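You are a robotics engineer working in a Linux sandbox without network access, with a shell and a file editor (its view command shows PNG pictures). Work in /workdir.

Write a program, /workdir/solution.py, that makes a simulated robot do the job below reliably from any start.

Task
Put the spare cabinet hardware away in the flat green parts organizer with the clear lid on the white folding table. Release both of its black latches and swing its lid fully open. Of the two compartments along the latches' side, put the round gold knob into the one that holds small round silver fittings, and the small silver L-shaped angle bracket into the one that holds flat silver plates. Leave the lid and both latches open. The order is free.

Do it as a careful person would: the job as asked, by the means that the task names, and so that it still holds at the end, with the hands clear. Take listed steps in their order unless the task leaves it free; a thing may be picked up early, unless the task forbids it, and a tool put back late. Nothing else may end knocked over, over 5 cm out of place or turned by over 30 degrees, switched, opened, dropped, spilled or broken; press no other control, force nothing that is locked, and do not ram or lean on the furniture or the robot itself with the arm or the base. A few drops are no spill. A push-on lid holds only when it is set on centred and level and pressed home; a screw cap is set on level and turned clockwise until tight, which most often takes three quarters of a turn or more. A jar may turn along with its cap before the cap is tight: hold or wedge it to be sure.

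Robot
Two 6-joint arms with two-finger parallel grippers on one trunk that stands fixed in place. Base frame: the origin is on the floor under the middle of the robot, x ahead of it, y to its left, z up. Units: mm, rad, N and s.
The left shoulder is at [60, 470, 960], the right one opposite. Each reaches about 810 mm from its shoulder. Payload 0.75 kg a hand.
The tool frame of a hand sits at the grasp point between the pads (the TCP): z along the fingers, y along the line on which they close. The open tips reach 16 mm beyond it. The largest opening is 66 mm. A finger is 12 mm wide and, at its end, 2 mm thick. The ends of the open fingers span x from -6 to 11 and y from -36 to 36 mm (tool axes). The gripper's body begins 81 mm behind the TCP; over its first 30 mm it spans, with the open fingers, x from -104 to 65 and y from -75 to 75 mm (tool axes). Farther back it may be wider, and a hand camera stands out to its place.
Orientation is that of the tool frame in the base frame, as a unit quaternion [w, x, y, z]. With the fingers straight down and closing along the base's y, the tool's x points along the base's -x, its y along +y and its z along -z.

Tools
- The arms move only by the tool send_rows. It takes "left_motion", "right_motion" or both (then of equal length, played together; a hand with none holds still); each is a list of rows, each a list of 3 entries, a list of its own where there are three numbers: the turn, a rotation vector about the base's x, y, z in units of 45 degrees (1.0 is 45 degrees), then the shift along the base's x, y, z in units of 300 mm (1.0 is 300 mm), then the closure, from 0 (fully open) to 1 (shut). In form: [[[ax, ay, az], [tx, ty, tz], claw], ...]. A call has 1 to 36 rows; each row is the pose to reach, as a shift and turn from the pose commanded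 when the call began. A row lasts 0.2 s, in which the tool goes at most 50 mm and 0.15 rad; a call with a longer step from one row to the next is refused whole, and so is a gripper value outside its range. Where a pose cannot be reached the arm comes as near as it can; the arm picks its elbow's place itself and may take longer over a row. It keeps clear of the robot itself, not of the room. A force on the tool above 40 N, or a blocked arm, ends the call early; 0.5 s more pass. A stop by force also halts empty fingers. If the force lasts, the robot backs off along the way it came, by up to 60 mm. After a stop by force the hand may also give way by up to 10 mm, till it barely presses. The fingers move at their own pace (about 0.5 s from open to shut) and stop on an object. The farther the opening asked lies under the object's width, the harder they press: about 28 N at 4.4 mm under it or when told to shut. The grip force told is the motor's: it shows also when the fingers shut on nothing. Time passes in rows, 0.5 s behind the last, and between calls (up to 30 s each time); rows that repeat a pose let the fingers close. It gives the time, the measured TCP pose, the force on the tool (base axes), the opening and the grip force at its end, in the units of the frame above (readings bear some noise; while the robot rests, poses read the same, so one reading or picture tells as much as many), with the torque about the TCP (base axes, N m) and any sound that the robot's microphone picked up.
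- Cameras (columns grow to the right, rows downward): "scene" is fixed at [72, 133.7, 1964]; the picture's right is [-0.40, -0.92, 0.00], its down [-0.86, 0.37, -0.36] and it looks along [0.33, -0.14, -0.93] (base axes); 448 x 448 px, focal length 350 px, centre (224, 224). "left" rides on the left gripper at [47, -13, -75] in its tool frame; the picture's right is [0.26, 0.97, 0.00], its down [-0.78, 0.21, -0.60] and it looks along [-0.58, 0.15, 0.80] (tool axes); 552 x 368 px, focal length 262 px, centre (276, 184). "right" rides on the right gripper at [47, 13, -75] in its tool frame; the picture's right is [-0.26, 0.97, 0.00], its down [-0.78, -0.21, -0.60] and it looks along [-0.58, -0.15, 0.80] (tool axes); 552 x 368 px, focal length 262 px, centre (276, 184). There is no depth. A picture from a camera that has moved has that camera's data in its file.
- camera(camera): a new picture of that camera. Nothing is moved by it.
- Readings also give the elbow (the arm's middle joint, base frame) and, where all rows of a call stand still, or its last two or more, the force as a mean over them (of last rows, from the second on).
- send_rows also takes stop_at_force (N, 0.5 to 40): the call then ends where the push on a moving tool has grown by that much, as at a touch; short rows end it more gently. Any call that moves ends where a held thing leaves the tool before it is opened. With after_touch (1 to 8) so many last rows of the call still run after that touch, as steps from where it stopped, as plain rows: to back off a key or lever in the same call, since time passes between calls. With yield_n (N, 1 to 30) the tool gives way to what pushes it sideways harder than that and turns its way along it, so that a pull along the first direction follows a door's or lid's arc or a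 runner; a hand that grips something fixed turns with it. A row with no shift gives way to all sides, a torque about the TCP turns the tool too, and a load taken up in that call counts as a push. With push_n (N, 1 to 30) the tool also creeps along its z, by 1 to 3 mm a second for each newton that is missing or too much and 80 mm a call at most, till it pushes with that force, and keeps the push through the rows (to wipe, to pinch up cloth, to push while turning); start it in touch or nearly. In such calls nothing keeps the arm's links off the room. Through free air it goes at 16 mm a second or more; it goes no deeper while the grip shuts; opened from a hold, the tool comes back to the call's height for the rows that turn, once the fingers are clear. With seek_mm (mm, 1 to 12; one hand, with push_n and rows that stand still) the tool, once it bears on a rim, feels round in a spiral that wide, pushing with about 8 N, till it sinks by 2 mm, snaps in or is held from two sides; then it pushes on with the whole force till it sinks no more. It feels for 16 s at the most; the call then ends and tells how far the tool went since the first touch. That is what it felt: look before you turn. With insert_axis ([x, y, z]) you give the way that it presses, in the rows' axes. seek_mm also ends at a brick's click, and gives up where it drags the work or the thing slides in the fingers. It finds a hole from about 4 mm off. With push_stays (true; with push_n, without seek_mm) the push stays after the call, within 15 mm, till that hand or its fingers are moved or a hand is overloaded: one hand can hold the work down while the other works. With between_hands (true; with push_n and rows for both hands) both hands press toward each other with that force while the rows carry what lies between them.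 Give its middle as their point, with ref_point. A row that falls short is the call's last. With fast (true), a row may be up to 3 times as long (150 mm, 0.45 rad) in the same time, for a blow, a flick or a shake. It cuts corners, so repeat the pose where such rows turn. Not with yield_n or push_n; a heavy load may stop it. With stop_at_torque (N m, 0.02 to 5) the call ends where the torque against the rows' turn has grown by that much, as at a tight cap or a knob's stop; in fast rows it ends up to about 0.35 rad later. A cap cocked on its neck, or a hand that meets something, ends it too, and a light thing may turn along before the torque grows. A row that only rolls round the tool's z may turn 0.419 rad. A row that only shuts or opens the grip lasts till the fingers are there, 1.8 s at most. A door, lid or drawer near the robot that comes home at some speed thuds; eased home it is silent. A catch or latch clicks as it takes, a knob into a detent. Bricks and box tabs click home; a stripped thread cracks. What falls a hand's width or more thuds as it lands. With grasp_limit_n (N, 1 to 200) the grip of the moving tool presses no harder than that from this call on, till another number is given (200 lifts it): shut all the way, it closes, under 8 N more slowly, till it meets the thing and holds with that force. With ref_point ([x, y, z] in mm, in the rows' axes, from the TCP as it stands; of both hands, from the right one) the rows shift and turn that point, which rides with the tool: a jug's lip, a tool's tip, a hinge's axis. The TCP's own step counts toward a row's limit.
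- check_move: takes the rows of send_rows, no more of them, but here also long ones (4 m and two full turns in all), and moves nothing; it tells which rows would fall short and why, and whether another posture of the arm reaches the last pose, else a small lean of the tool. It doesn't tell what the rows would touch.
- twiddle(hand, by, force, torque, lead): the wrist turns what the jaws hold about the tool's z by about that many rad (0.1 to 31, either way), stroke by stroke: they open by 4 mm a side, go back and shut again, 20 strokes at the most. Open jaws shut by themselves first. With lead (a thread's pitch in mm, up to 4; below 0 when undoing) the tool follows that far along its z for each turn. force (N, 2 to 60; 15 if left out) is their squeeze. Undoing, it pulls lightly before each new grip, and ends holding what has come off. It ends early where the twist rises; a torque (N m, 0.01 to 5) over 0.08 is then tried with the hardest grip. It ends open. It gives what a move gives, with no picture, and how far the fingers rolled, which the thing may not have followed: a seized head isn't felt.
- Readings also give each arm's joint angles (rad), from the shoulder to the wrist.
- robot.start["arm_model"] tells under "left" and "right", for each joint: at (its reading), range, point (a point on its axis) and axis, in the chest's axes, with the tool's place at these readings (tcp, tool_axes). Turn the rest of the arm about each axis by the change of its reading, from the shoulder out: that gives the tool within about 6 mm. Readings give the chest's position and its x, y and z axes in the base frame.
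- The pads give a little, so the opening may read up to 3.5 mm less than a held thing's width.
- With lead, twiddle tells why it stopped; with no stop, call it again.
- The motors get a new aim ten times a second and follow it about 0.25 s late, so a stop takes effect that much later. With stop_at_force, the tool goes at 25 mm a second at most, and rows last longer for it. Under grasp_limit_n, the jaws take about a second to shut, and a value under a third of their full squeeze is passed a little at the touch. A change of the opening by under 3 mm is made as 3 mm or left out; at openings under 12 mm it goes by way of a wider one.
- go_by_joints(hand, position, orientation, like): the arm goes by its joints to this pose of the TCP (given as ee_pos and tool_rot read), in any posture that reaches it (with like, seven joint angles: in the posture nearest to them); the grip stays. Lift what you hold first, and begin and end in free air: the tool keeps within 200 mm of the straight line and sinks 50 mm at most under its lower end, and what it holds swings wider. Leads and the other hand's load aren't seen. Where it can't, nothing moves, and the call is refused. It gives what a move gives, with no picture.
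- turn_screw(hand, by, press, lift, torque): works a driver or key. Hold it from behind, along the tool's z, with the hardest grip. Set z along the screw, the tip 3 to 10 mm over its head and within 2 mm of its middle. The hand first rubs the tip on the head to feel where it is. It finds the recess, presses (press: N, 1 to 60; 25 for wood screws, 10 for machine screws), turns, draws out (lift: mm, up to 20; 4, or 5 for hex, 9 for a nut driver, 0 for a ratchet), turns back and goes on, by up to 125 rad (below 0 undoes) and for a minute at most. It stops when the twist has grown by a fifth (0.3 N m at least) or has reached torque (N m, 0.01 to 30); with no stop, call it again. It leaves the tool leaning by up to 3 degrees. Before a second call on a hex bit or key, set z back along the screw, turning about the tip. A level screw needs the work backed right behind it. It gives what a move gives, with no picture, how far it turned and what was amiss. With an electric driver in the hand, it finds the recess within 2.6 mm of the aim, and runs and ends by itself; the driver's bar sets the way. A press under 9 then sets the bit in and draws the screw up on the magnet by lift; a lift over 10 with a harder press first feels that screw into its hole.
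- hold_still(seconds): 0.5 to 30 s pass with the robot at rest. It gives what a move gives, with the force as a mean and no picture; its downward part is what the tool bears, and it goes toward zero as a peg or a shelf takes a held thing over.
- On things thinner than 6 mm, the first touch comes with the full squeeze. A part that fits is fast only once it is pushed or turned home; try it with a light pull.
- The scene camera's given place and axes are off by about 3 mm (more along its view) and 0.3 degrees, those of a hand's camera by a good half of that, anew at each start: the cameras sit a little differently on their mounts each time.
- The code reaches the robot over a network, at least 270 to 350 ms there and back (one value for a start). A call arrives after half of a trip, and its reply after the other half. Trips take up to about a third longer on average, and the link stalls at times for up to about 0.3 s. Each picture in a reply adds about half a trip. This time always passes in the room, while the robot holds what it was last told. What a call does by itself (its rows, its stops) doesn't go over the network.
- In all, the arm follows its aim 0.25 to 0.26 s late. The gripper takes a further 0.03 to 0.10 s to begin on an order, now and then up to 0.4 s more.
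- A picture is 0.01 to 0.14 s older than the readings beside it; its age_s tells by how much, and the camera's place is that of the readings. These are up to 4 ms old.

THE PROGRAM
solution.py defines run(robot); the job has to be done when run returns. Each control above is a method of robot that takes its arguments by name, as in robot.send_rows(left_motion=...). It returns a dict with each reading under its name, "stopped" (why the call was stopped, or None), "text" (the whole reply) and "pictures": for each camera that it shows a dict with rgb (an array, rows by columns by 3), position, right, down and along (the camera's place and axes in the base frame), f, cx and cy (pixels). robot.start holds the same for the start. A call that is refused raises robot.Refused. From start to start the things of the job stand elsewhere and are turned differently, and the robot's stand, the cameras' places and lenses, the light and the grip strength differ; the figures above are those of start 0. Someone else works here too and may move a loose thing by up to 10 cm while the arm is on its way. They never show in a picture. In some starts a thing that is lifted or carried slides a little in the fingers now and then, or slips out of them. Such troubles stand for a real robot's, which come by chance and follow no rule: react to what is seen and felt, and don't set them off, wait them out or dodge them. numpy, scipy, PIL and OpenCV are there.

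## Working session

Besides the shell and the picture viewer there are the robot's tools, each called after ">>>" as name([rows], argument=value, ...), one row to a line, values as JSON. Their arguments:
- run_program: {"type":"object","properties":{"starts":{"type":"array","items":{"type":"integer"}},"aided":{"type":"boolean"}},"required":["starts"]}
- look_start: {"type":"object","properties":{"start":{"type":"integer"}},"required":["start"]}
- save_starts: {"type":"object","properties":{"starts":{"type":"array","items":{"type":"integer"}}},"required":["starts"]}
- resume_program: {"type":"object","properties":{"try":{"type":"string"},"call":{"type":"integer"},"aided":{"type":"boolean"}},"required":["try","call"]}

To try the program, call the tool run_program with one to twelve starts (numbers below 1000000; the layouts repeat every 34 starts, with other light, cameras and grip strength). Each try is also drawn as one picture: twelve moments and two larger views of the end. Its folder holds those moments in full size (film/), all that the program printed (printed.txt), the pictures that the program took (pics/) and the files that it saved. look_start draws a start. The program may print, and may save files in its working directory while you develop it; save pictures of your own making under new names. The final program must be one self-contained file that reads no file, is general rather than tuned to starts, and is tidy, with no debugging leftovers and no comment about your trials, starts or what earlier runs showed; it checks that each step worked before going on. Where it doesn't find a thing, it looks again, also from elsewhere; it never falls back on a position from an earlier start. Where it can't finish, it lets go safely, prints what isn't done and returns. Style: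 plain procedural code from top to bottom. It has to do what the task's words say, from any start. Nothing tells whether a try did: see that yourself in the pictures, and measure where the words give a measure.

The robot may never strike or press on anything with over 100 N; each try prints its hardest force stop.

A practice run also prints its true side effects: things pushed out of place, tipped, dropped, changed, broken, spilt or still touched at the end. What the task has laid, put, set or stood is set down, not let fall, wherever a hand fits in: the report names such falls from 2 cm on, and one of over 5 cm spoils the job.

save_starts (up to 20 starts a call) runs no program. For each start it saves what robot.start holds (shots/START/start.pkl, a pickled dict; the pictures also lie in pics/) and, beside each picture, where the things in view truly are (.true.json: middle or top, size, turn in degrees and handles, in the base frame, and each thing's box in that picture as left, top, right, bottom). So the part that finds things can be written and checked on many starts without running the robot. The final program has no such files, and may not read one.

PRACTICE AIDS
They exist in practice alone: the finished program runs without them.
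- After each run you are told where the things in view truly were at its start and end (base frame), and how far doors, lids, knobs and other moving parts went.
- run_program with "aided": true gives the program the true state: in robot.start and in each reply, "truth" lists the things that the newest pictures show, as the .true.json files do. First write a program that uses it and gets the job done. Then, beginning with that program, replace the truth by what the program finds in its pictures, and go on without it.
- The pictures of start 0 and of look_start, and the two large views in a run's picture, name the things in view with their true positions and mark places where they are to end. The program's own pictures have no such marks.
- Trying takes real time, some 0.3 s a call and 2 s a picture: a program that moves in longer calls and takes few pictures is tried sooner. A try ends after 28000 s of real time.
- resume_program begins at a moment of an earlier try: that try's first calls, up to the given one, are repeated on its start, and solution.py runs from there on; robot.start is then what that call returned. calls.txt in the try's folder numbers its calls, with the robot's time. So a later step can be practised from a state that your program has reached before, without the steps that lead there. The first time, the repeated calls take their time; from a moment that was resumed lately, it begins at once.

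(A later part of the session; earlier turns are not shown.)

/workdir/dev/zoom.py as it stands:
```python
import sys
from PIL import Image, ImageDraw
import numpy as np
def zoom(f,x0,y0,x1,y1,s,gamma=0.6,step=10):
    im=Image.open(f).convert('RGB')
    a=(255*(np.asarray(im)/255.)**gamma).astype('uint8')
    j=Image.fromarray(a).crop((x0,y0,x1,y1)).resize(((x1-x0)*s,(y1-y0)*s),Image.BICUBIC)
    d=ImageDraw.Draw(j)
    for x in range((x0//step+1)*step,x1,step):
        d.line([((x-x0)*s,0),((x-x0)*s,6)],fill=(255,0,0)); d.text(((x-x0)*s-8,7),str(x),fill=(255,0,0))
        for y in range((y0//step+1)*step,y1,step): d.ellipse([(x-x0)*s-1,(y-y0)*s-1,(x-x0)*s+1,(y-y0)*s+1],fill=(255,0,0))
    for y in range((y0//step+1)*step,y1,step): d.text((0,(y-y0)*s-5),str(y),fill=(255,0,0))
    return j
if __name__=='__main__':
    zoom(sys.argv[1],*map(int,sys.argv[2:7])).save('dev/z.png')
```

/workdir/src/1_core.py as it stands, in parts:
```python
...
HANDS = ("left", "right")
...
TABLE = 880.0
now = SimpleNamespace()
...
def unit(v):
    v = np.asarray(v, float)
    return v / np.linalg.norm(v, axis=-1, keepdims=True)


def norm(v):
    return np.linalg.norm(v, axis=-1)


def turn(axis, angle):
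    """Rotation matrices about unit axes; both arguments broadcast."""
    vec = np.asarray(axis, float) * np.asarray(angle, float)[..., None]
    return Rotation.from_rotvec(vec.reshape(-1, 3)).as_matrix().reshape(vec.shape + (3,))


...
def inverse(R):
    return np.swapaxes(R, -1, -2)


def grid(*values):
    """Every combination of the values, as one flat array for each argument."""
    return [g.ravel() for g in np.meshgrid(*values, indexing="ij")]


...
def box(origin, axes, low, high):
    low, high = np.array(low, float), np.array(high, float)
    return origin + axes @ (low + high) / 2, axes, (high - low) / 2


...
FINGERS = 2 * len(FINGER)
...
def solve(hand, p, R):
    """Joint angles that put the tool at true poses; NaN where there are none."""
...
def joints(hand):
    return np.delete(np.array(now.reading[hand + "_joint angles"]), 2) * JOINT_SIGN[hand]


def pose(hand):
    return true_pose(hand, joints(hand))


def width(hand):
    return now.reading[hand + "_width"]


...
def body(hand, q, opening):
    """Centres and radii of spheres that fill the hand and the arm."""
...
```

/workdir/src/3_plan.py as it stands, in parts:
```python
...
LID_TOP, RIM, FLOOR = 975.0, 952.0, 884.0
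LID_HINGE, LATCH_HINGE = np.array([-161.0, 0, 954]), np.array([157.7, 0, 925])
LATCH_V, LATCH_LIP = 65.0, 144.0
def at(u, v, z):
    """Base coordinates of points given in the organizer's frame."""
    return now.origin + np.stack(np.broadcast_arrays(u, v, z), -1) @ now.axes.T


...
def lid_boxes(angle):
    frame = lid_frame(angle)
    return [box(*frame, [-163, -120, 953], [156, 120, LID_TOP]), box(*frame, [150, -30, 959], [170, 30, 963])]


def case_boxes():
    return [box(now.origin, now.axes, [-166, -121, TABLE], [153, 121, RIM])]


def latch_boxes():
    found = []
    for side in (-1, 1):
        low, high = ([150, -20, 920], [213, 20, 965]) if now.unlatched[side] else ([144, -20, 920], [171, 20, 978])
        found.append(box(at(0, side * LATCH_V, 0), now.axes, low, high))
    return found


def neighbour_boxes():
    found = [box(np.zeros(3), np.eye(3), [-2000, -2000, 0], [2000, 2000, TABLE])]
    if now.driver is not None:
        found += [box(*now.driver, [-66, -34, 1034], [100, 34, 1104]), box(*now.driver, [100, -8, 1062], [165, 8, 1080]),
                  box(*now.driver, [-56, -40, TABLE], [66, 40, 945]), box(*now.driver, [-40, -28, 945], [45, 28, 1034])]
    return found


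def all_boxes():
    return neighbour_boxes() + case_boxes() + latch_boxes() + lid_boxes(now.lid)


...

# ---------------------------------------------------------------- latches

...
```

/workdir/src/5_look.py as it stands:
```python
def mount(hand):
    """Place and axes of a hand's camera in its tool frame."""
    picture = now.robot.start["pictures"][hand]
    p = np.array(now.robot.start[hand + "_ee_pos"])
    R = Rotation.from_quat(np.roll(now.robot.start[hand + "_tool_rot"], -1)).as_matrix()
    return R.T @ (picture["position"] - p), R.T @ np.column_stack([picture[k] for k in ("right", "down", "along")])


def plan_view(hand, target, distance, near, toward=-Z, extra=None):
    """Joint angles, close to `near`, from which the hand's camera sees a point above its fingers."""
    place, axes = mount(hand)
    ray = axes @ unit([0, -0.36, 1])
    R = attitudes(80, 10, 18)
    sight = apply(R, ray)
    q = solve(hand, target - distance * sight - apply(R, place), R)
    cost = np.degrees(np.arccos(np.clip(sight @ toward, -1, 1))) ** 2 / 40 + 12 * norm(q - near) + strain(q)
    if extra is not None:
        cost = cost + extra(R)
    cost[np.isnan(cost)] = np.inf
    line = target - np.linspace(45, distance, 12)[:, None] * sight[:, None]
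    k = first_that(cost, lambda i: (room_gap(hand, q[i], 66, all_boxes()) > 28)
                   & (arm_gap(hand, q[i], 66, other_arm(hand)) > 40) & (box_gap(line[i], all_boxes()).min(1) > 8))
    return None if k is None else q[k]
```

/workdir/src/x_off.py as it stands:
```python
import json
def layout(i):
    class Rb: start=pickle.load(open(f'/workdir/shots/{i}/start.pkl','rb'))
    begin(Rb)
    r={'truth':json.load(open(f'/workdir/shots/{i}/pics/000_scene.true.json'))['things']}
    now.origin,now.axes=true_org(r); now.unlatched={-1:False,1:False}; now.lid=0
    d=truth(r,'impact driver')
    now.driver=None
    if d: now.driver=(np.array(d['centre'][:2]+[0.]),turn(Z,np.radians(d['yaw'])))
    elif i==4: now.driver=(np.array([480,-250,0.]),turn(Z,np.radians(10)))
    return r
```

View /workdir/dev/m.png

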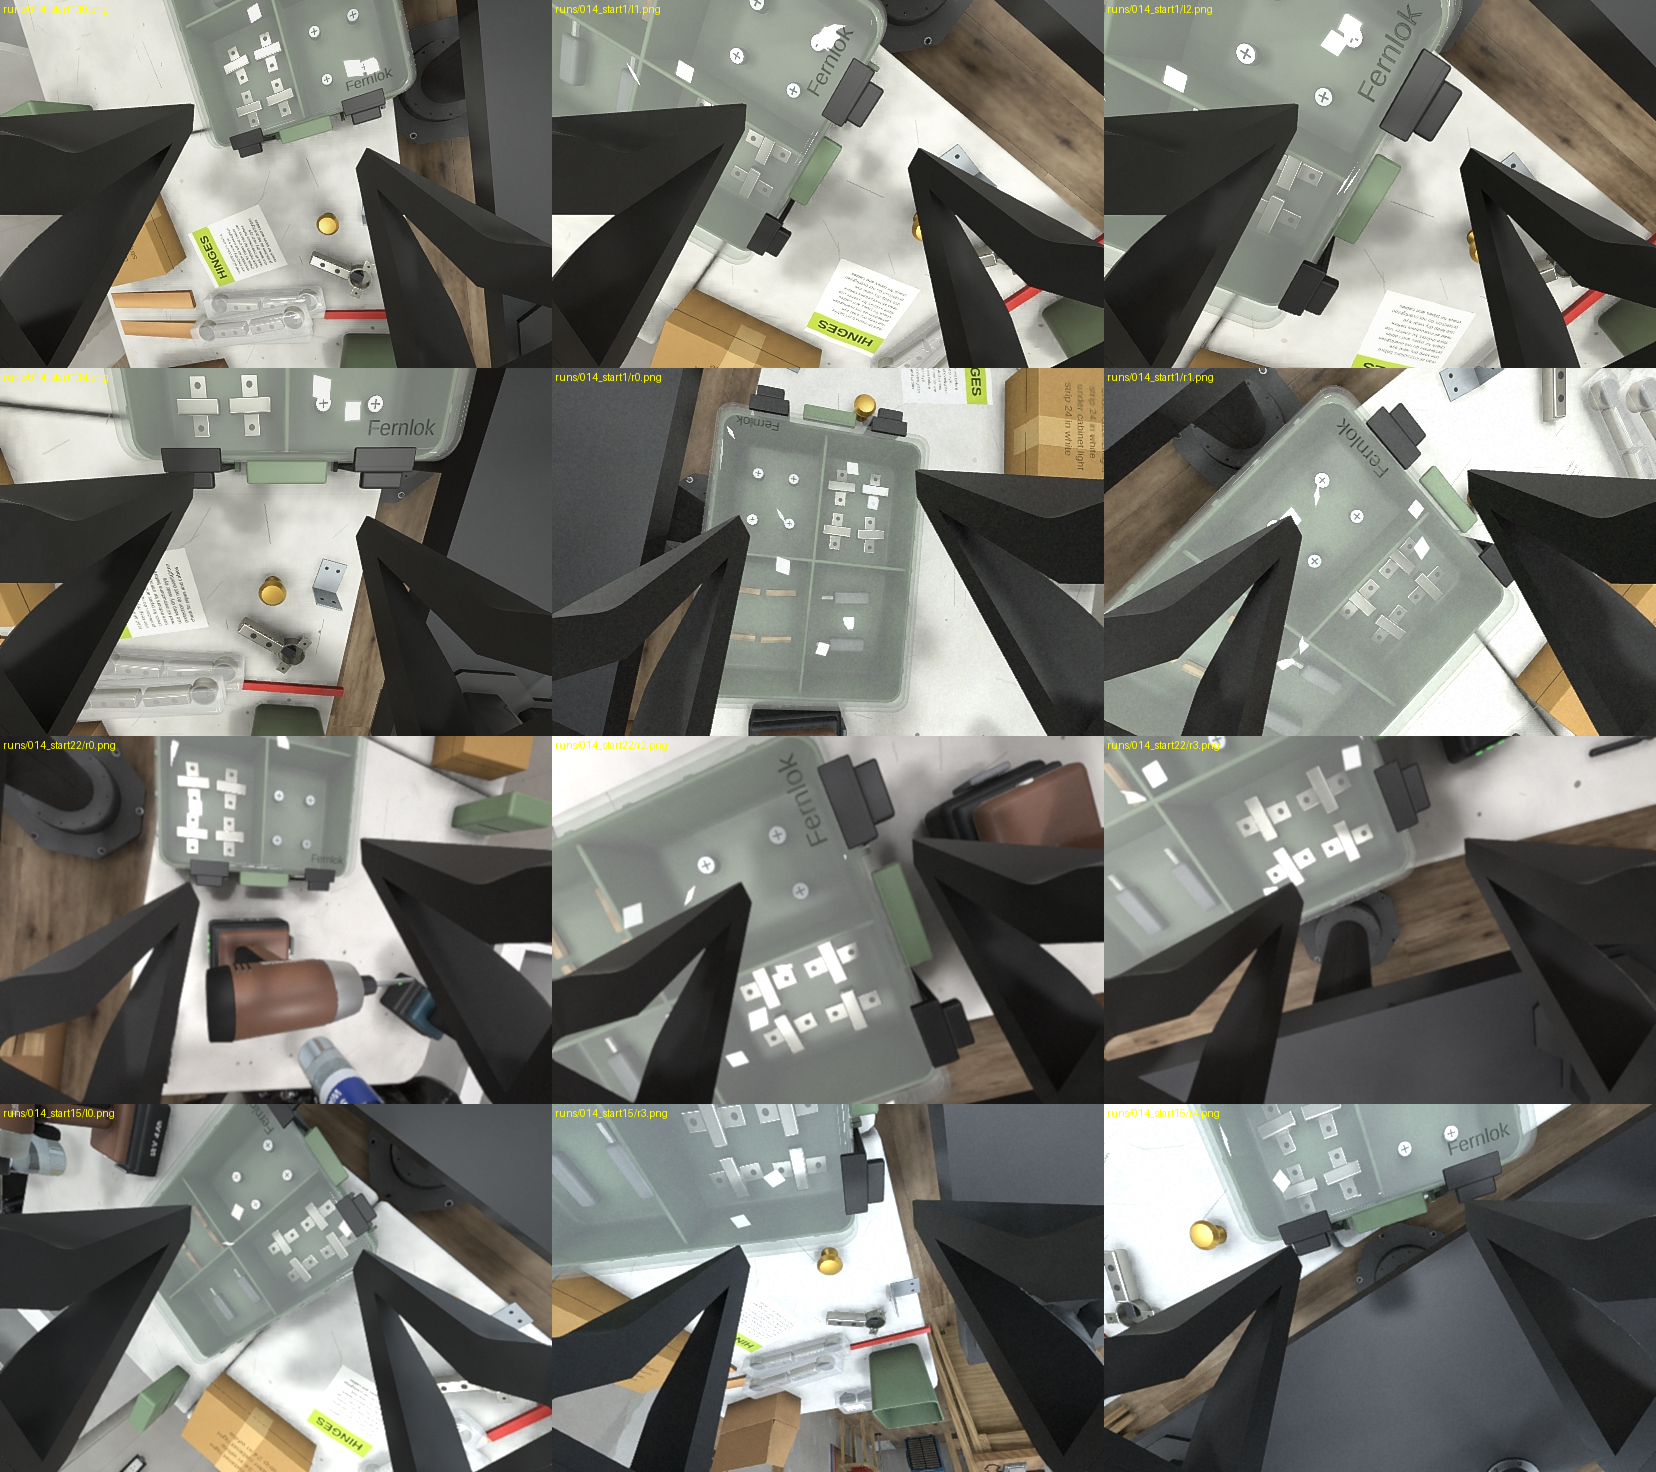

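```bash
cd /workdir; python3 - <<'EOF'
import sys; sys.path.insert(0,'dev')
from zoom import zoom
from PIL import Image
import numpy as np, cv2
a=zoom('runs/014_start1/l4.png',100,0,480,140,3,1.0,1000)
b=zoom('runs/014_start1/r0.png',140,10,400,360,2,1.0,1000)
im=np.log(np.asarray(Image.open('runs/014_start1/l4.png')).astype(float)+20); g=im[...,1]-(im[...,0]+im[...,2])/2
c=Image.fromarray(np.clip(g*1200+60,0,255).astype('uint8')).crop((100,0,480,140)).resize((1140,420),Image.BICUBIC)
W=Image.new('RGB',(1660,840)); W.paste(a,(0,0)); W.paste(c,(0,420)); W.paste(b,(1140,0)); W.save('dev/m.png')
EOF
```

```text
(no output)
```

View /workdir/dev/m.png

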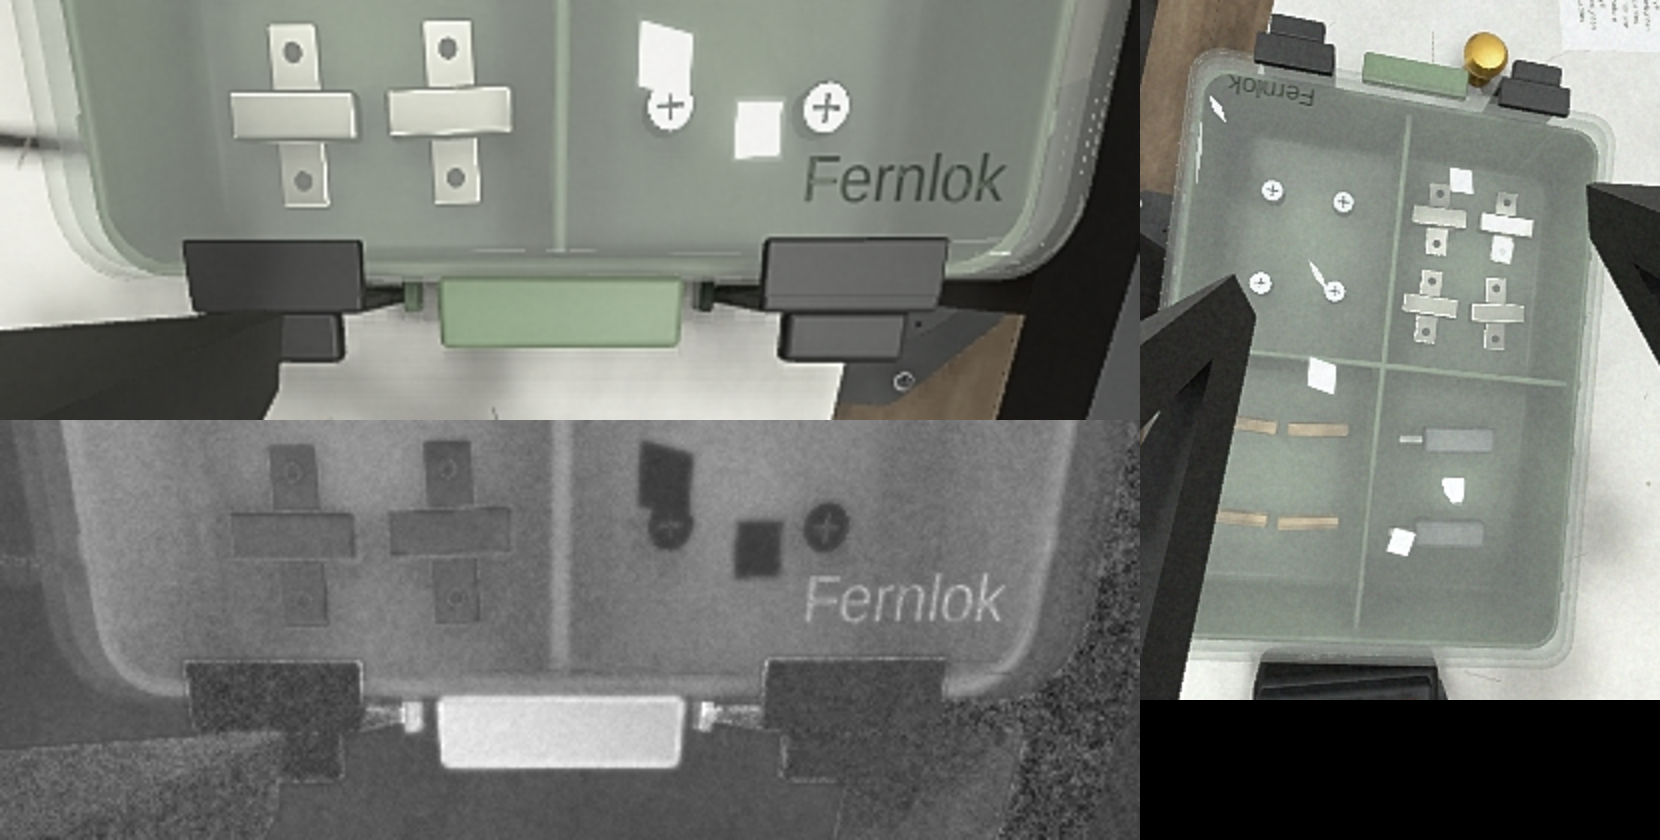

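```bash
cd /workdir/src; ls; cat > 2_see.py <<'EOF'


# ---------------------------------------------------------------- pictures

def make_view(picture, eye, axes, blockers):
    """A picture with its camera, the arms' spheres that may hide things, and colour channels."""
    logs = np.log(picture["rgb"].astype(np.float32) + 20)
    light, green = logs.mean(-1), logs[..., 1] - (logs[..., 0] + logs[..., 2]) / 2
    return SimpleNamespace(eye=eye, axes=axes, f=picture["f"], centre=np.array([picture["cx"], picture["cy"]]) - 0.5,
                           size=np.array(light.shape[::-1]), logs=logs, light=light, green=green, blockers=blockers)


def mount(hand):
    """Place and axes of a hand's camera in its tool frame."""
    picture = now.robot.start["pictures"][hand]
    p = np.array(now.robot.start[hand + "_ee_pos"])
    R = Rotation.from_quat(np.roll(now.robot.start[hand + "_tool_rot"], -1)).as_matrix()
    return R.T @ (picture["position"] - p), R.T @ camera_axes(picture)


def camera_axes(picture):
    return Rotation.from_matrix(np.column_stack([picture[k] for k in ("right", "down", "along")])).as_matrix()


def view_of(camera, picture):
    arms = {hand: body(hand, joints(hand), width(hand)) for hand in HANDS}
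    if camera == "scene":
        eye, axes = np.array(picture["position"]), camera_axes(picture)
    else:
        (p, R), (place, axes) = pose(camera), mount(camera)
        eye, axes = p + R @ place, R @ axes
        arms[camera] = arms[camera][0][:FINGERS], arms[camera][1][:FINGERS] - 8
    centres, radii = (np.concatenate(part) for part in zip(*arms.values()))
    return make_view(picture, eye, axes, (centres, radii + 10))


def project(view, points):
    local = (points - view.eye) @ view.axes
    return view.centre + view.f * local[..., :2] / np.maximum(local[..., 2:], 1)


def rays(view, pixels):
    flat = (np.asarray(pixels, float) - view.centre) / view.f
    return unit(np.concatenate([flat, np.ones_like(flat[..., :1])], -1) @ view.axes.T)


def on_level(view, pixels, z):
    ray = rays(view, pixels)
    return view.eye + ray * (z - view.eye[2]) / np.minimum(ray[..., 2:], -1e-3)


def sample(image, pixels):
    flat = np.clip(pixels.reshape(-1, 2), -5, 5000).astype(np.float32)
    padded = np.resize(flat, (len(flat) // 1000 + 1, 1000, 2))
    values = cv2.remap(image, padded, None, cv2.INTER_LINEAR, borderMode=cv2.BORDER_REPLICATE)
    return values.reshape((-1,) + image.shape[2:])[:len(flat)].reshape(pixels.shape[:-1] + image.shape[2:])


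def in_sight(view, points):
    """Whether points are in the picture and not behind an arm."""
    pixels, ray = project(view, points), unit(points - view.eye)
    centres, radii = view.blockers
    along = ray @ (centres - view.eye).T
    hidden = ((norm(centres - view.eye) ** 2 - along ** 2 < radii ** 2) & (along > 0)
              & (along < norm(points - view.eye)[..., None] + radii))
    return np.all((pixels > 2) & (pixels < view.size - 3), -1) & ~hidden.any(-1)


def ray_depths(view, pixels, boxes):
    """How far the pixels' rays go to each of the boxes; inf where they miss."""
    ray, depths = rays(view, pixels), []
    for centre, axes, half in boxes:
        ends = (np.array([-half, half])[:, None] - (view.eye - centre) @ axes) / (ray @ axes + 1e-12)
        near, far = ends.min(0).max(-1), ends.max(0).min(-1)
        depths.append(np.where((near < far) & (far > 0), near, np.inf))
    return np.stack(depths, -1)


# ---------------------------------------------------------------- fitting models to edges

BLACK, TAB, CASE, RIDGE, METAL = range(5)


def box_edges(shape, spacing, inset=0.0):
    """Points along the edges of a box, and the edges' directions."""
    centre, axes, half = shape
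    points, ways = [], []
    for k in range(2 if inset else 3):
        reach = half[k] - max(inset, min(1.5, half[k]))
        along, a, b = grid(np.linspace(-reach, reach, int(2 * reach / spacing) + 1), [-1, 1], [-1, 1])
        local = np.roll(np.stack([along, a * half[(k + 1) % 3], b * half[(k + 2) % 3]], -1), k, -1)
        points.append(centre + local @ axes.T)
        ways.append(np.tile(axes[:, k], (len(along), 1)))
    return np.concatenate(points), np.concatenate(ways)


def outline(view, parts, ridges=()):
    """Visible points on the outlines of (kind, box) parts and on ridge lines, with outward image normals."""
    found = [box_edges(shape, 7, 28) if kind == CASE else box_edges(shape, 3) for kind, shape in parts]
    found += [(np.linspace(a, b, 36), np.tile(unit(b - a), (36, 1))) for a, b in ridges]
    kinds = np.array([kind for kind, _ in parts] + [RIDGE] * len(ridges))
    kind = np.repeat(kinds, [len(points) for points, _ in found])
    points, ways = (np.concatenate(part) for part in zip(*found))
    pixels = project(view, points)
    normal = unit(project(view, points + ways) - pixels + 1e-9)[:, ::-1] * [1, -1]
    boxes = [shape for _, shape in parts]
    seen = []
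    for sign in (-1, 1):
        depths = ray_depths(view, pixels + 0.5 * sign * normal, boxes)
        seen.append(np.where(np.isfinite(depths.min(-1)), kinds[depths.argmin(-1)], -1))
    inner, outer = seen[0] == kind, seen[1] == kind
    keep = ((inner != outer) | (kind == RIDGE)) & in_sight(view, points)
    keep &= ray_depths(view, pixels, boxes).min(-1) > norm(points - view.eye) - 3
    normal[outer] *= -1
    return SimpleNamespace(points=points[keep], normal=normal[keep], kind=kind[keep])


def contrast(view, marks, pixels, blur):
    """How well the picture shows each mark's edge at pixels (..., mark, 2); about 1 for a clear one."""
    channels = {BLACK: -view.light / 0.35, TAB: view.green / 0.035, CASE: view.green / 0.025,
                RIDGE: (view.light + 3 * view.green) / 0.12, METAL: view.metal if hasattr(view, "metal") else None}
    value = np.zeros(pixels.shape[:-1], np.float32)
    for kind in np.unique(marks.kind):
        image, mine = cv2.GaussianBlur(channels[kind], (0, 0), blur), marks.kind == kind
        here, step = pixels[..., mine, :], (0.6 + 1.3 * blur) * marks.normal[mine]
        if kind == RIDGE:
            step = step + 2 * view.f / norm(marks.points[mine] - view.eye)[:, None] * marks.normal[mine]
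            value[..., mine] = sample(image, here) - np.maximum(sample(image, here - step), sample(image, here + step))
        else:
            value[..., mine] = sample(image, here - step) - sample(image, here + step)
    return value


def score(view, marks, points, blur=1.0):
    """Mean edge support for the marks when they lie at points (..., mark, 3)."""
    pixels = project(view, points)
    inside = np.all((pixels > 0) & (pixels < view.size - 1), -1)
    return (np.clip(contrast(view, marks, pixels, blur), -0.3, 1) * inside).sum(-1) / max(len(marks.kind), 10)


def moved(points, pivot, motion):
    """Points turned about the pivot by motion[:3] and shifted by motion[3:]; motions may be stacked."""
    R = Rotation.from_rotvec(motion[..., :3]).as_matrix()
    return (points - pivot) @ inverse(R) + (pivot + motion[..., None, 3:])


def displaced(view, pivot, motion):
    """The view from which the model looks as it would after the motion."""
    R = Rotation.from_rotvec(motion[:3]).as_matrix()
    other = SimpleNamespace(**vars(view))
    other.eye, other.axes = pivot + R.T @ (view.eye - pivot - motion[3:]), R.T @ view.axes
    other.blockers = pivot + (view.blockers[0] - pivot - motion[3:]) @ R, view.blockers[1]
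    return other


def refine(view, model, pivot, spread, motion):
    """Pull a rigid motion of the model onto the nearest edges. Returns it and its edge support."""
    for span in (6.0, 3.5, 2.0, 2.0):
        marks = outline(displaced(view, pivot, motion), *model)
        if len(marks.kind) < 12:
            return motion, 0.0
        steps = np.arange(-span, span + 0.1, 0.25)
        start = project(view, moved(marks.points, pivot, motion))
        profile = contrast(view, marks, start + steps[:, None, None] * marks.normal, 0.9)
        best = (profile * np.exp(-0.5 * (steps[:, None] / (1.5 * span)) ** 2)).argmax(0)
        trust = np.clip(profile.max(0), 0, 1) ** 2 * (np.abs(steps[best]) < span - 0.1)
        goal = start + steps[best, None] * marks.normal
        for _ in range(5):
            trial = motion + np.vstack([np.zeros(6), np.diag(1e-3 * spread)])
            miss = ((project(view, moved(marks.points, pivot, trial)) - goal) * marks.normal).sum(-1)
            slope = (miss[1:] - miss[0]) / 1e-3
            weight = 0.3 * trust / (1 + (miss[0] / (0.3 * span)) ** 2) ** 2
            motion = motion - spread * np.linalg.solve((slope * weight) @ slope.T + np.eye(6),
                                                       (slope * weight) @ miss[0] + motion / spread)
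    return motion, score(view, marks, moved(marks.points, pivot, motion))


def align(view, model, pivot, spread):
    """Rigid motion about the pivot, likely within `spread`, that lays the model on the picture's edges."""
    spread, marks = np.array(spread, float), outline(view, *model)
    if len(marks.kind) < 12:
        return np.zeros(6), 0.0
    every = len(marks.kind) // 150 + 1
    marks = SimpleNamespace(**{name: value[::every] for name, value in vars(marks).items()})
    random = np.random.default_rng(0)
    tries = random.normal(size=(6000, 6)) * random.uniform(0.4, 1.3, (6000, 1))
    for blur, jitter in ((4.0, 0.25), (2.5, 0.12), (1.5, 0)):
        value = score(view, marks, moved(marks.points, pivot, tries * spread), blur) - 0.002 * norm(tries) ** 2
        tries = tries[np.argsort(-value)[:60]]
        if jitter:
            tries = np.concatenate([tries, np.repeat(tries, 40, 0) + jitter * random.normal(size=(2400, 6))])
    return max((refine(view, model, pivot, spread, tries[k] * spread) for k in (0, 3, 12)), key=lambda fit: fit[1])
EOF
python3 - <<'EOF'
import re
s=open('5_look.py').read()
s=s[s.index('def plan_view'):]
open('5_look.py','w').write('\n\n'+s)
s=open('3_plan.py').read()
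a=s.index('def latch_boxes'); b=s.index('def neighbour_boxes')
s=s[:a]+'''def latch_frame(side, angle):
    """Origin and axes of a latch at this angle; shut, they are the organizer's own but for v."""
    R = turn(Y, np.radians(angle))
    return at(*(LATCH_HINGE - R @ LATCH_HINGE + side * LATCH_V * Y)), now.axes @ R


def latch_boxes(side, angle):
    frame = latch_frame(side, angle)
    return [box(*frame, [156, -20, 922], [160, 20, 978]), box(*frame, [LATCH_LIP, -20, 975], [160, 20, 978]),
            box(*frame, [160, -14, 972], [171, 14, 978])]


def organizer_model(latch=None, lid=None):
    """The parts and divider lines by which the organizer is known in pictures."""
    latch = now.latch if latch is None else latch
    parts = [(BLACK, shape) for side in latch for shape in latch_boxes(side, latch[side])]
    parts += [(TAB, lid_boxes(now.lid if lid is None else lid)[1]),
              (CASE, box(now.origin, now.axes, [-150, -115, TABLE], [150, 115, RIM]))]
    return parts, [(at(-135, 0, RIM), at(135, 0, RIM)), (at(0, -105, RIM), at(0, 105, RIM))]


'''+s[b:s.index('# ---------------------------------------------------------------- latches')]
s=s.replace("case_boxes() + latch_boxes() + lid_boxes(now.lid)","case_boxes() + latch_boxes(-1, now.latch[-1]) + latch_boxes(1, now.latch[1]) + lid_boxes(now.lid)")
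s=s.replace("[150, -30, 959], [170, 30, 963]","[154, -30, 959], [169.5, 30, 963]")
open('3_plan.py','w').write(s.rstrip()+'\n')
s=open('x_off.py').read().replace("now.unlatched={-1:False,1:False}","now.latch={-1:0.,1:0.}")
s+='''
def load(run,name):
    """Set the state of a saved picture; returns (camera, picture, reply)."""
    r=pickle.load(open(f'/workdir/runs/{run}/{name}.pkl','rb')); now.reading=r['state']; c=list(r['pictures'])[0]
    return c,r['pictures'][c],r
def draw(view,marks,pts=None,s=2,extra=None):
    im=np.clip(np.exp(view.logs)-20,0,255).astype('uint8'); im=cv2.resize(im,None,fx=s,fy=s,interpolation=cv2.INTER_CUBIC)
    px=project(view,marks.points if pts is None else pts)
    for p,k in zip(px,marks.kind): cv2.circle(im,tuple(np.round(((p+.5)*s-.5)*8).astype(int).tolist()),7,[(255,0,0),(255,0,255),(0,0,255),(255,255,0),(255,0,0)][k],-1,shift=3)
    if extra: cv2.putText(im,extra,(5,20),0,0.6,(255,255,0),2)
    return im
def sheet(ims,cols,out='/workdir/dev/m.png',scale=1):
    h=max(i.shape[0] for i in ims); w=max(i.shape[1] for i in ims); W=np.zeros((h*((len(ims)+cols-1)//cols),w*cols,3),'uint8')
    for k,i in enumerate(ims): W[k//cols*h:k//cols*h+i.shape[0],k%cols*w:k%cols*w+i.shape[1]]=i
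    Image.fromarray(cv2.resize(W,None,fx=scale,fy=scale,interpolation=cv2.INTER_AREA)).save(out)
'''
open('x_off.py','w').write(s)
EOF
cat > /workdir/dev/all.py <<'EOF'
import glob,time
exec(''.join(open(f).read() for f in sorted(glob.glob('/workdir/src/[0-9]*.py'))+['/workdir/src/x_aid.py','/workdir/src/x_off.py']))
EOF
cat > /workdir/dev/t1.py <<'EOF'
exec(open('/workdir/dev/all.py').read())
import os
ims=[]
for st in (1,3,7,15,22,30):
    layout(st)
    for n in ['l0','l1','l2','l3','l4','r0','r1','r2','r3','r4']:
        if not os.path.exists(f'/workdir/runs/014_start{st}/{n}.pkl'): continue
        h,pic,r=load(f'014_start{st}',n); v=view_of(h,pic); p,R=pose(h); t=time.time()
        m,sc=align(v,organizer_model(),p,[.05]*3+[6,6,6])
        d=displaced(v,p,m); mk=outline(d,*organizer_model())
        print(st,n,'score %.2f n %3d'%(sc,len(mk.kind)),'skew tool',np.degrees(-R.T@m[:3]),'world',np.degrees(-m[:3]),'off',-m[3:],'tool',-R.T@m[3:],'%.1fs'%(time.time()-t))
        if (st,n) in[(1,'r0'),(1,'l1'),(22,'r2'),(15,'r3')]: ims.append(draw(d,mk))
sheet(ims,2,scale=0.85)
EOF
python3 /workdir/dev/t1.py
```

```text
1_core.py
3_plan.py
4_act.py
5_look.py
x_aid.py
x_off.py
1 l0 score 0.81 n 328 skew tool [ 2.1 -2.1  1.8] world [ 0.9 -3.4 -0.1] off [ 2.6 -3.1 -3.4] tool [-0.2 -2.4  4.7] 0.2s
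1 l1 score 0.87 n 244 skew tool [ 0.2 -2.3  1.5] world [ 0.5 -2.6 -0.9] off [ 2.7 -3.6 -3.9] tool [-2.3 -3.5  4.3] 0.2s
1 l2 score 0.89 n 213 skew tool [-1.2 -3.   0.9] world [ 1.9 -2.5 -1.1] off [ 1.8 -6.3 -5.2] tool [-1.2 -6.3  5.4] 0.2s
1 l3 score 0.80 n 127 skew tool [-0.9 -1.4  1.5] world [ 1.3 -1.5 -1.1] off [ 5.9 -5.1 -3.2] tool [-4.2 -5.5  4.7] 0.2s
1 l4 score 0.75 n 241 skew tool [ 1.7 -2.9  1.9] world [ 2.5 -2.6 -1.1] off [ 3.8 -5.4 -3.7] tool [ 3.3 -4.5  5.2] 0.2s
1 r0 score 0.84 n 333 skew tool [0.2 1.  2.3] world [ 0.7  2.  -1.4] off [ 2.5 -1.5 -8.5] tool [-6.9 -1.2  5.6] 0.2s
1 r1 score 0.68 n 223 skew tool [0.6 0.3 2.3] world [-0.8  1.5 -1.7] off [ 2.5 -1.7 -2.5] tool [-3.5 -1.4  1. ] 0.2s
1 r2 score 0.58 n 187 skew tool [1.3 0.1 2.8] world [-1.2  1.4 -2.5] off [ 3.  -2.1 -1.9] tool [-3.7 -1.5  1.1] 0.2s
1 r3 score 0.84 n 117 skew tool [0.6 1.1 2.5] world [ 0.2  2.3 -1.6] off [ 5.8 -1.6 -3.1] tool [-5.9 -1.2  3. ] 0.2s
1 r4 score 0.80 n 293 skew tool [ 0.5 -1.1  2.3] world [-0.8  1.4 -2.1] off [ 2.4 -1.4 -3.2] tool [-3.1  1.4  2.6] 0.2s
3 l0 score 0.77 n 321 skew tool [ 3.   3.1 -3. ] world [-4.9 -0.6  2. ] off [-5.7 -6.1  5. ] tool [ 9.3  2.5 -1.9] 0.2s
3 l1 score 0.78 n 207 skew tool [ 2.2  4.  -3.8] world [-5.1 -1.1  2.9] off [-8.1 -5.2  5.9] tool [ 7.1  6.9 -5.3] 0.2s
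3 l2 score 0.67 n 194 skew tool [-1.1  4.5 -3.9] world [-5.3 -0.9  2.9] off [-10.   -7.5   2.9] tool [-0.9 12.5 -2.6] 0.2s
3 l3 score 0.60 n 294 skew tool [ 2.4  3.  -2.3] world [-3.1 -0.2  3.3] off [-7.1 -2.3  4.7] tool [ 3.5  7.6 -2.8] 0.2s
3 l4 score 0.82 n 269 skew tool [ 2.7  1.8 -3.1] world [-3.7 -0.2  2.5] off [-7.8 -2.5  6. ] tool [ 7.7  3.5 -5.6] 0.2s
3 r0 score 0.94 n 300 skew tool [-1.3  2.6 -0.1] world [ 2.8 -0.1  0.7] off [-2.1 -2.1  1.5] tool [-0.1 -2.  -2.7] 0.2s
3 r1 score 0.86 n 282 skew tool [ 0.1  1.6 -0.2] world [1.4 0.7 0.6] off [ 1.1 -0.6  8.1] tool [ 2.5  2.8 -7.3] 0.2s
3 r2 score 0.75 n 254 skew tool [-1.4  1.5 -0.1] world [ 1.9 -0.5 -0. ] off [-0.4 -1.6  4. ] tool [-0.  -0.4 -4.3] 0.2s
3 r3 score 0.95 n 127 skew tool [0.4 2.9 0.7] world [2.4 1.9 0.2] off [ 2.1 -3.1  7.1] tool [-2.6  2.4 -7.3] 0.2s
3 r4 score 0.79 n 355 skew tool [2.5 1.7 0.6] world [2.7 1.3 0.4] off [-0.5 -3.3  4.9] tool [-1.7  2.1 -5.3] 0.2s
7 l0 score 0.87 n 322 skew tool [-1.7 -0.8 -1.5] world [1.4 1.9 0.3] off [  1.9  -1.3 -11. ] tool [-6.8  3.1  8.4] 0.2s
7 l1 score 0.85 n 209 skew tool [-1.8 -0.4 -1.5] world [ 0.3  2.4 -0.2] off [ 1.6  2.3 -5.9] tool [-6.   1.6  2.1] 0.2s
7 l3 score 0.76 n 227 skew tool [-1.5 -0.9 -1.4] world [1.3 1.2 1.3] off [ 1.7  7.  -2.9] tool [-6.   4.8 -1.4] 0.2s
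7 l4 score 0.76 n 241 skew tool [-1.4 -1.  -1.7] world [0.9 2.1 0.6] off [ 2.7  4.8 -3.9] tool [-6.7 -1.  -0.1] 0.2s
7 r0 score 0.78 n 346 skew tool [-3.4  1.9 -3.3] world [ 2.8 -3.5  2.6] off [0.5 0.6 9. ] tool [ 3.   4.2 -7.4] 0.2s
7 r1 score 0.90 n 220 skew tool [-2.4  1.  -3. ] world [ 1.1 -2.2  3.2] off [-0.3  4.8  5.2] tool [ 4.3  3.8 -4.2] 0.2s
7 r2 score 0.87 n 152 skew tool [-2.8  1.5 -3.6] world [ 1.2 -1.7  4.3] off [-3.4  6.1  5.8] tool [ 5.9  2.  -6.6] 0.2s
7 r3 score 0.82 n 291 skew tool [-3.9 -0.6 -3.8] world [ 3.5 -2.4  3.4] off [-3.7  6.5  7.3] tool [ 6.1  5.8 -6.2] 0.2s
7 r4 score 0.78 n 275 skew tool [-1.8  2.2 -3. ] world [ 2.4 -2.3  2.4] off [1.3 2.9 4.2] tool [ 3.8  2.  -3. ] 0.2s
15 l0 score 0.71 n 357 skew tool [ 0.1 -0.8  2.5] world [-0.  -1.9 -1.9] off [ 1.  -4.6 -5.9] tool [-1.  -1.6  7.3] 0.2s
15 l1 score 0.68 n 310 skew tool [ 0.2 -0.2  2.2] world [-0.1 -1.2 -1.8] off [ 1.  -0.9 -2.5] tool [-0.9 -0.9  2.6] 0.2s
15 l2 score 0.52 n 265 skew tool [1.2 0.8 2.7] world [-1.5 -1.8 -2. ] off [-0.6  0.4 -0.4] tool [-0.2  0.7  0.2] 0.2s
15 l3 score 0.76 n 105 skew tool [ 1.6 -0.1  3.1] world [-0.2 -2.5 -2.5] off [-1.1  0.2 -1. ] tool [-0.3  1.2  0.9] 0.2s
15 l4 score 0.78 n 245 skew tool [-0.  -1.1  3.1] world [ 0.4 -2.  -2.6] off [-0.1 -2.8 -2.5] tool [ 0.8 -1.7  3.3] 0.2s
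15 r0 score 0.71 n 355 skew tool [ 2.8 -2.2 -0.2] world [-2.8 -2.2 -0.1] off [ 5.7  2.8 -6.7] tool [-6.7  0.8  6.3] 0.2s
15 r1 score 0.66 n 361 skew tool [ 3.9  0.5 -0.8] world [-2.2 -3.   1.4] off [ 5.   1.4 -2.9] tool [-4.1 -3.9  2. ] 0.2s
15 r2 score 0.69 n 275 skew tool [ 2.9  1.3 -0.7] world [-1.6 -2.3  1.7] off [ 3.9  1.3 -1.5] tool [-2.3 -3.7  0.4] 0.2s
15 r3 score 0.92 n 161 skew tool [ 3.4  2.2 -1.3] world [-2.7 -3.2  0.7] off [2.2 1.2 2.4] tool [-2.  -1.9 -2.2] 0.2s
15 r4 score 0.75 n 249 skew tool [-0.5  3.1 -0.6] world [-1.7 -2.7  0.6] off [2.3 1.8 4. ] tool [ 2.8 -2.2 -3.4] 0.2s
22 l0 score 0.78 n 342 skew tool [1.1 2.8 2.4] world [-2.1 -1.7 -2.6] off [ 0.1 -0.8  5.4] tool [ 3.1 -3.4 -2.9] 0.2s
22 l1 score 0.88 n 216 skew tool [0.4 1.5 1.4] world [-0.8 -1.5 -1.3] off [-1.   3.5  9.1] tool [ 4.1 -4.5 -7.7] 0.2s
22 l3 score 0.58 n 169 skew tool [0.3 2.5 1.2] world [-1.8 -0.3 -2.1] off [3.7 2.9 9.4] tool [ 0.4 -7.4 -7.4] 0.2s
22 l4 score 0.70 n 229 skew tool [1.  3.2 1.3] world [-2.4 -2.6 -0.8] off [-2.4  4.6  7.6] tool [ 3.4 -1.3 -8.4] 0.2s
22 r0 score 0.69 n 281 skew tool [-0.7  1.9  0. ] world [2.  0.2 0.5] off [ 1.  -0.1  2.2] tool [ 0.1  1.7 -1.8] 0.2s
22 r1 score 0.85 n 214 skew tool [1.8 0.7 0.5] world [1.5 1.2 0.3] off [-1.2 -2.5  3.3] tool [-1.7  1.7 -3.6] 0.2s
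22 r2 score 0.78 n 263 skew tool [ 2.1 -0.8  0.1] world [2.  0.9 0.8] off [-3.2 -2.5  1.4] tool [-2.3  2.7 -2.3] 0.2s
22 r3 score 0.76 n 114 skew tool [ 1.5 -1.7  0.2] world [ 1.5  1.7 -0.1] off [-4.4 -0.3  2.5] tool [-3.6  0.9 -3.5] 0.2s
22 r4 score 0.72 n 345 skew tool [ 0.1 -2.3 -0.3] world [1.9 1.1 0.6] off [-2.  -0.6  0.6] tool [-0.2  1.9 -1. ] 0.2s
30 l0 score 0.76 n 328 skew tool [-2.5 -0.5  3. ] world [ 2.   0.3 -3.4] off [ 0.1 -0.7 -0. ] tool [ 0.5 -0.4  0.4] 0.2s
30 l1 score 0.86 n 261 skew tool [-2.   1.6  3.2] world [ 0.7  1.2 -3.9] off [-3.   4.8  3.3] tool [ 2.1  4.8 -4. ] 0.2s
30 l2 score 0.91 n 227 skew tool [-2.6  0.4  3.1] world [ 1.7  0.3 -3.7] off [-3.6  2.9  0.2] tool [ 2.4  4.  -0.4] 0.2s
30 l3 score 0.91 n 151 skew tool [-0.8  1.8  3.6] world [ 0.8  0.9 -3.9] off [-2.2  4.9  2.2] tool [ 0.2  4.3 -3.8] 0.2s
30 l4 score 0.87 n 246 skew tool [-2.4 -1.3  3.4] world [ 1.6  1.  -3.9] off [-1.1  0.2  1.1] tool [ 0.3  1.1 -1.1] 0.2s
30 r0 score 0.77 n 348 skew tool [-1.8 -0.3 -4.9] world [-0.1 -4.4  2.8] off [1.4 1.2 3.2] tool [ 1.5  3.  -1.5] 0.2s
30 r1 score 0.81 n 306 skew tool [-0.9 -2.4 -5.4] world [-0.9 -4.7  3.5] off [-7.2  5.5 10.7] tool [ 8.4  7.9 -8.1] 0.2s
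30 r2 score 0.76 n 163 skew tool [ 0.1  3.8 -4.1] world [ 3.  -2.5  4. ] off [-4.   7.1  3.9] tool [ 7.5 -5.  -1. ] 0.2s
30 r3 score 0.88 n 145 skew tool [-0.1  2.8 -5.5] world [ 0.6 -5.   3.5] off [-8.8  4.3  6.5] tool [  4.  -10.1  -4.4] 0.2s
30 r4 score 0.74 n 271 skew tool [-1.2  1.2 -5.7] world [-0.8 -4.2  4. ] off [-4.2  7.3 10.5] tool [11.7 -3.4 -5.7] 0.2s
```

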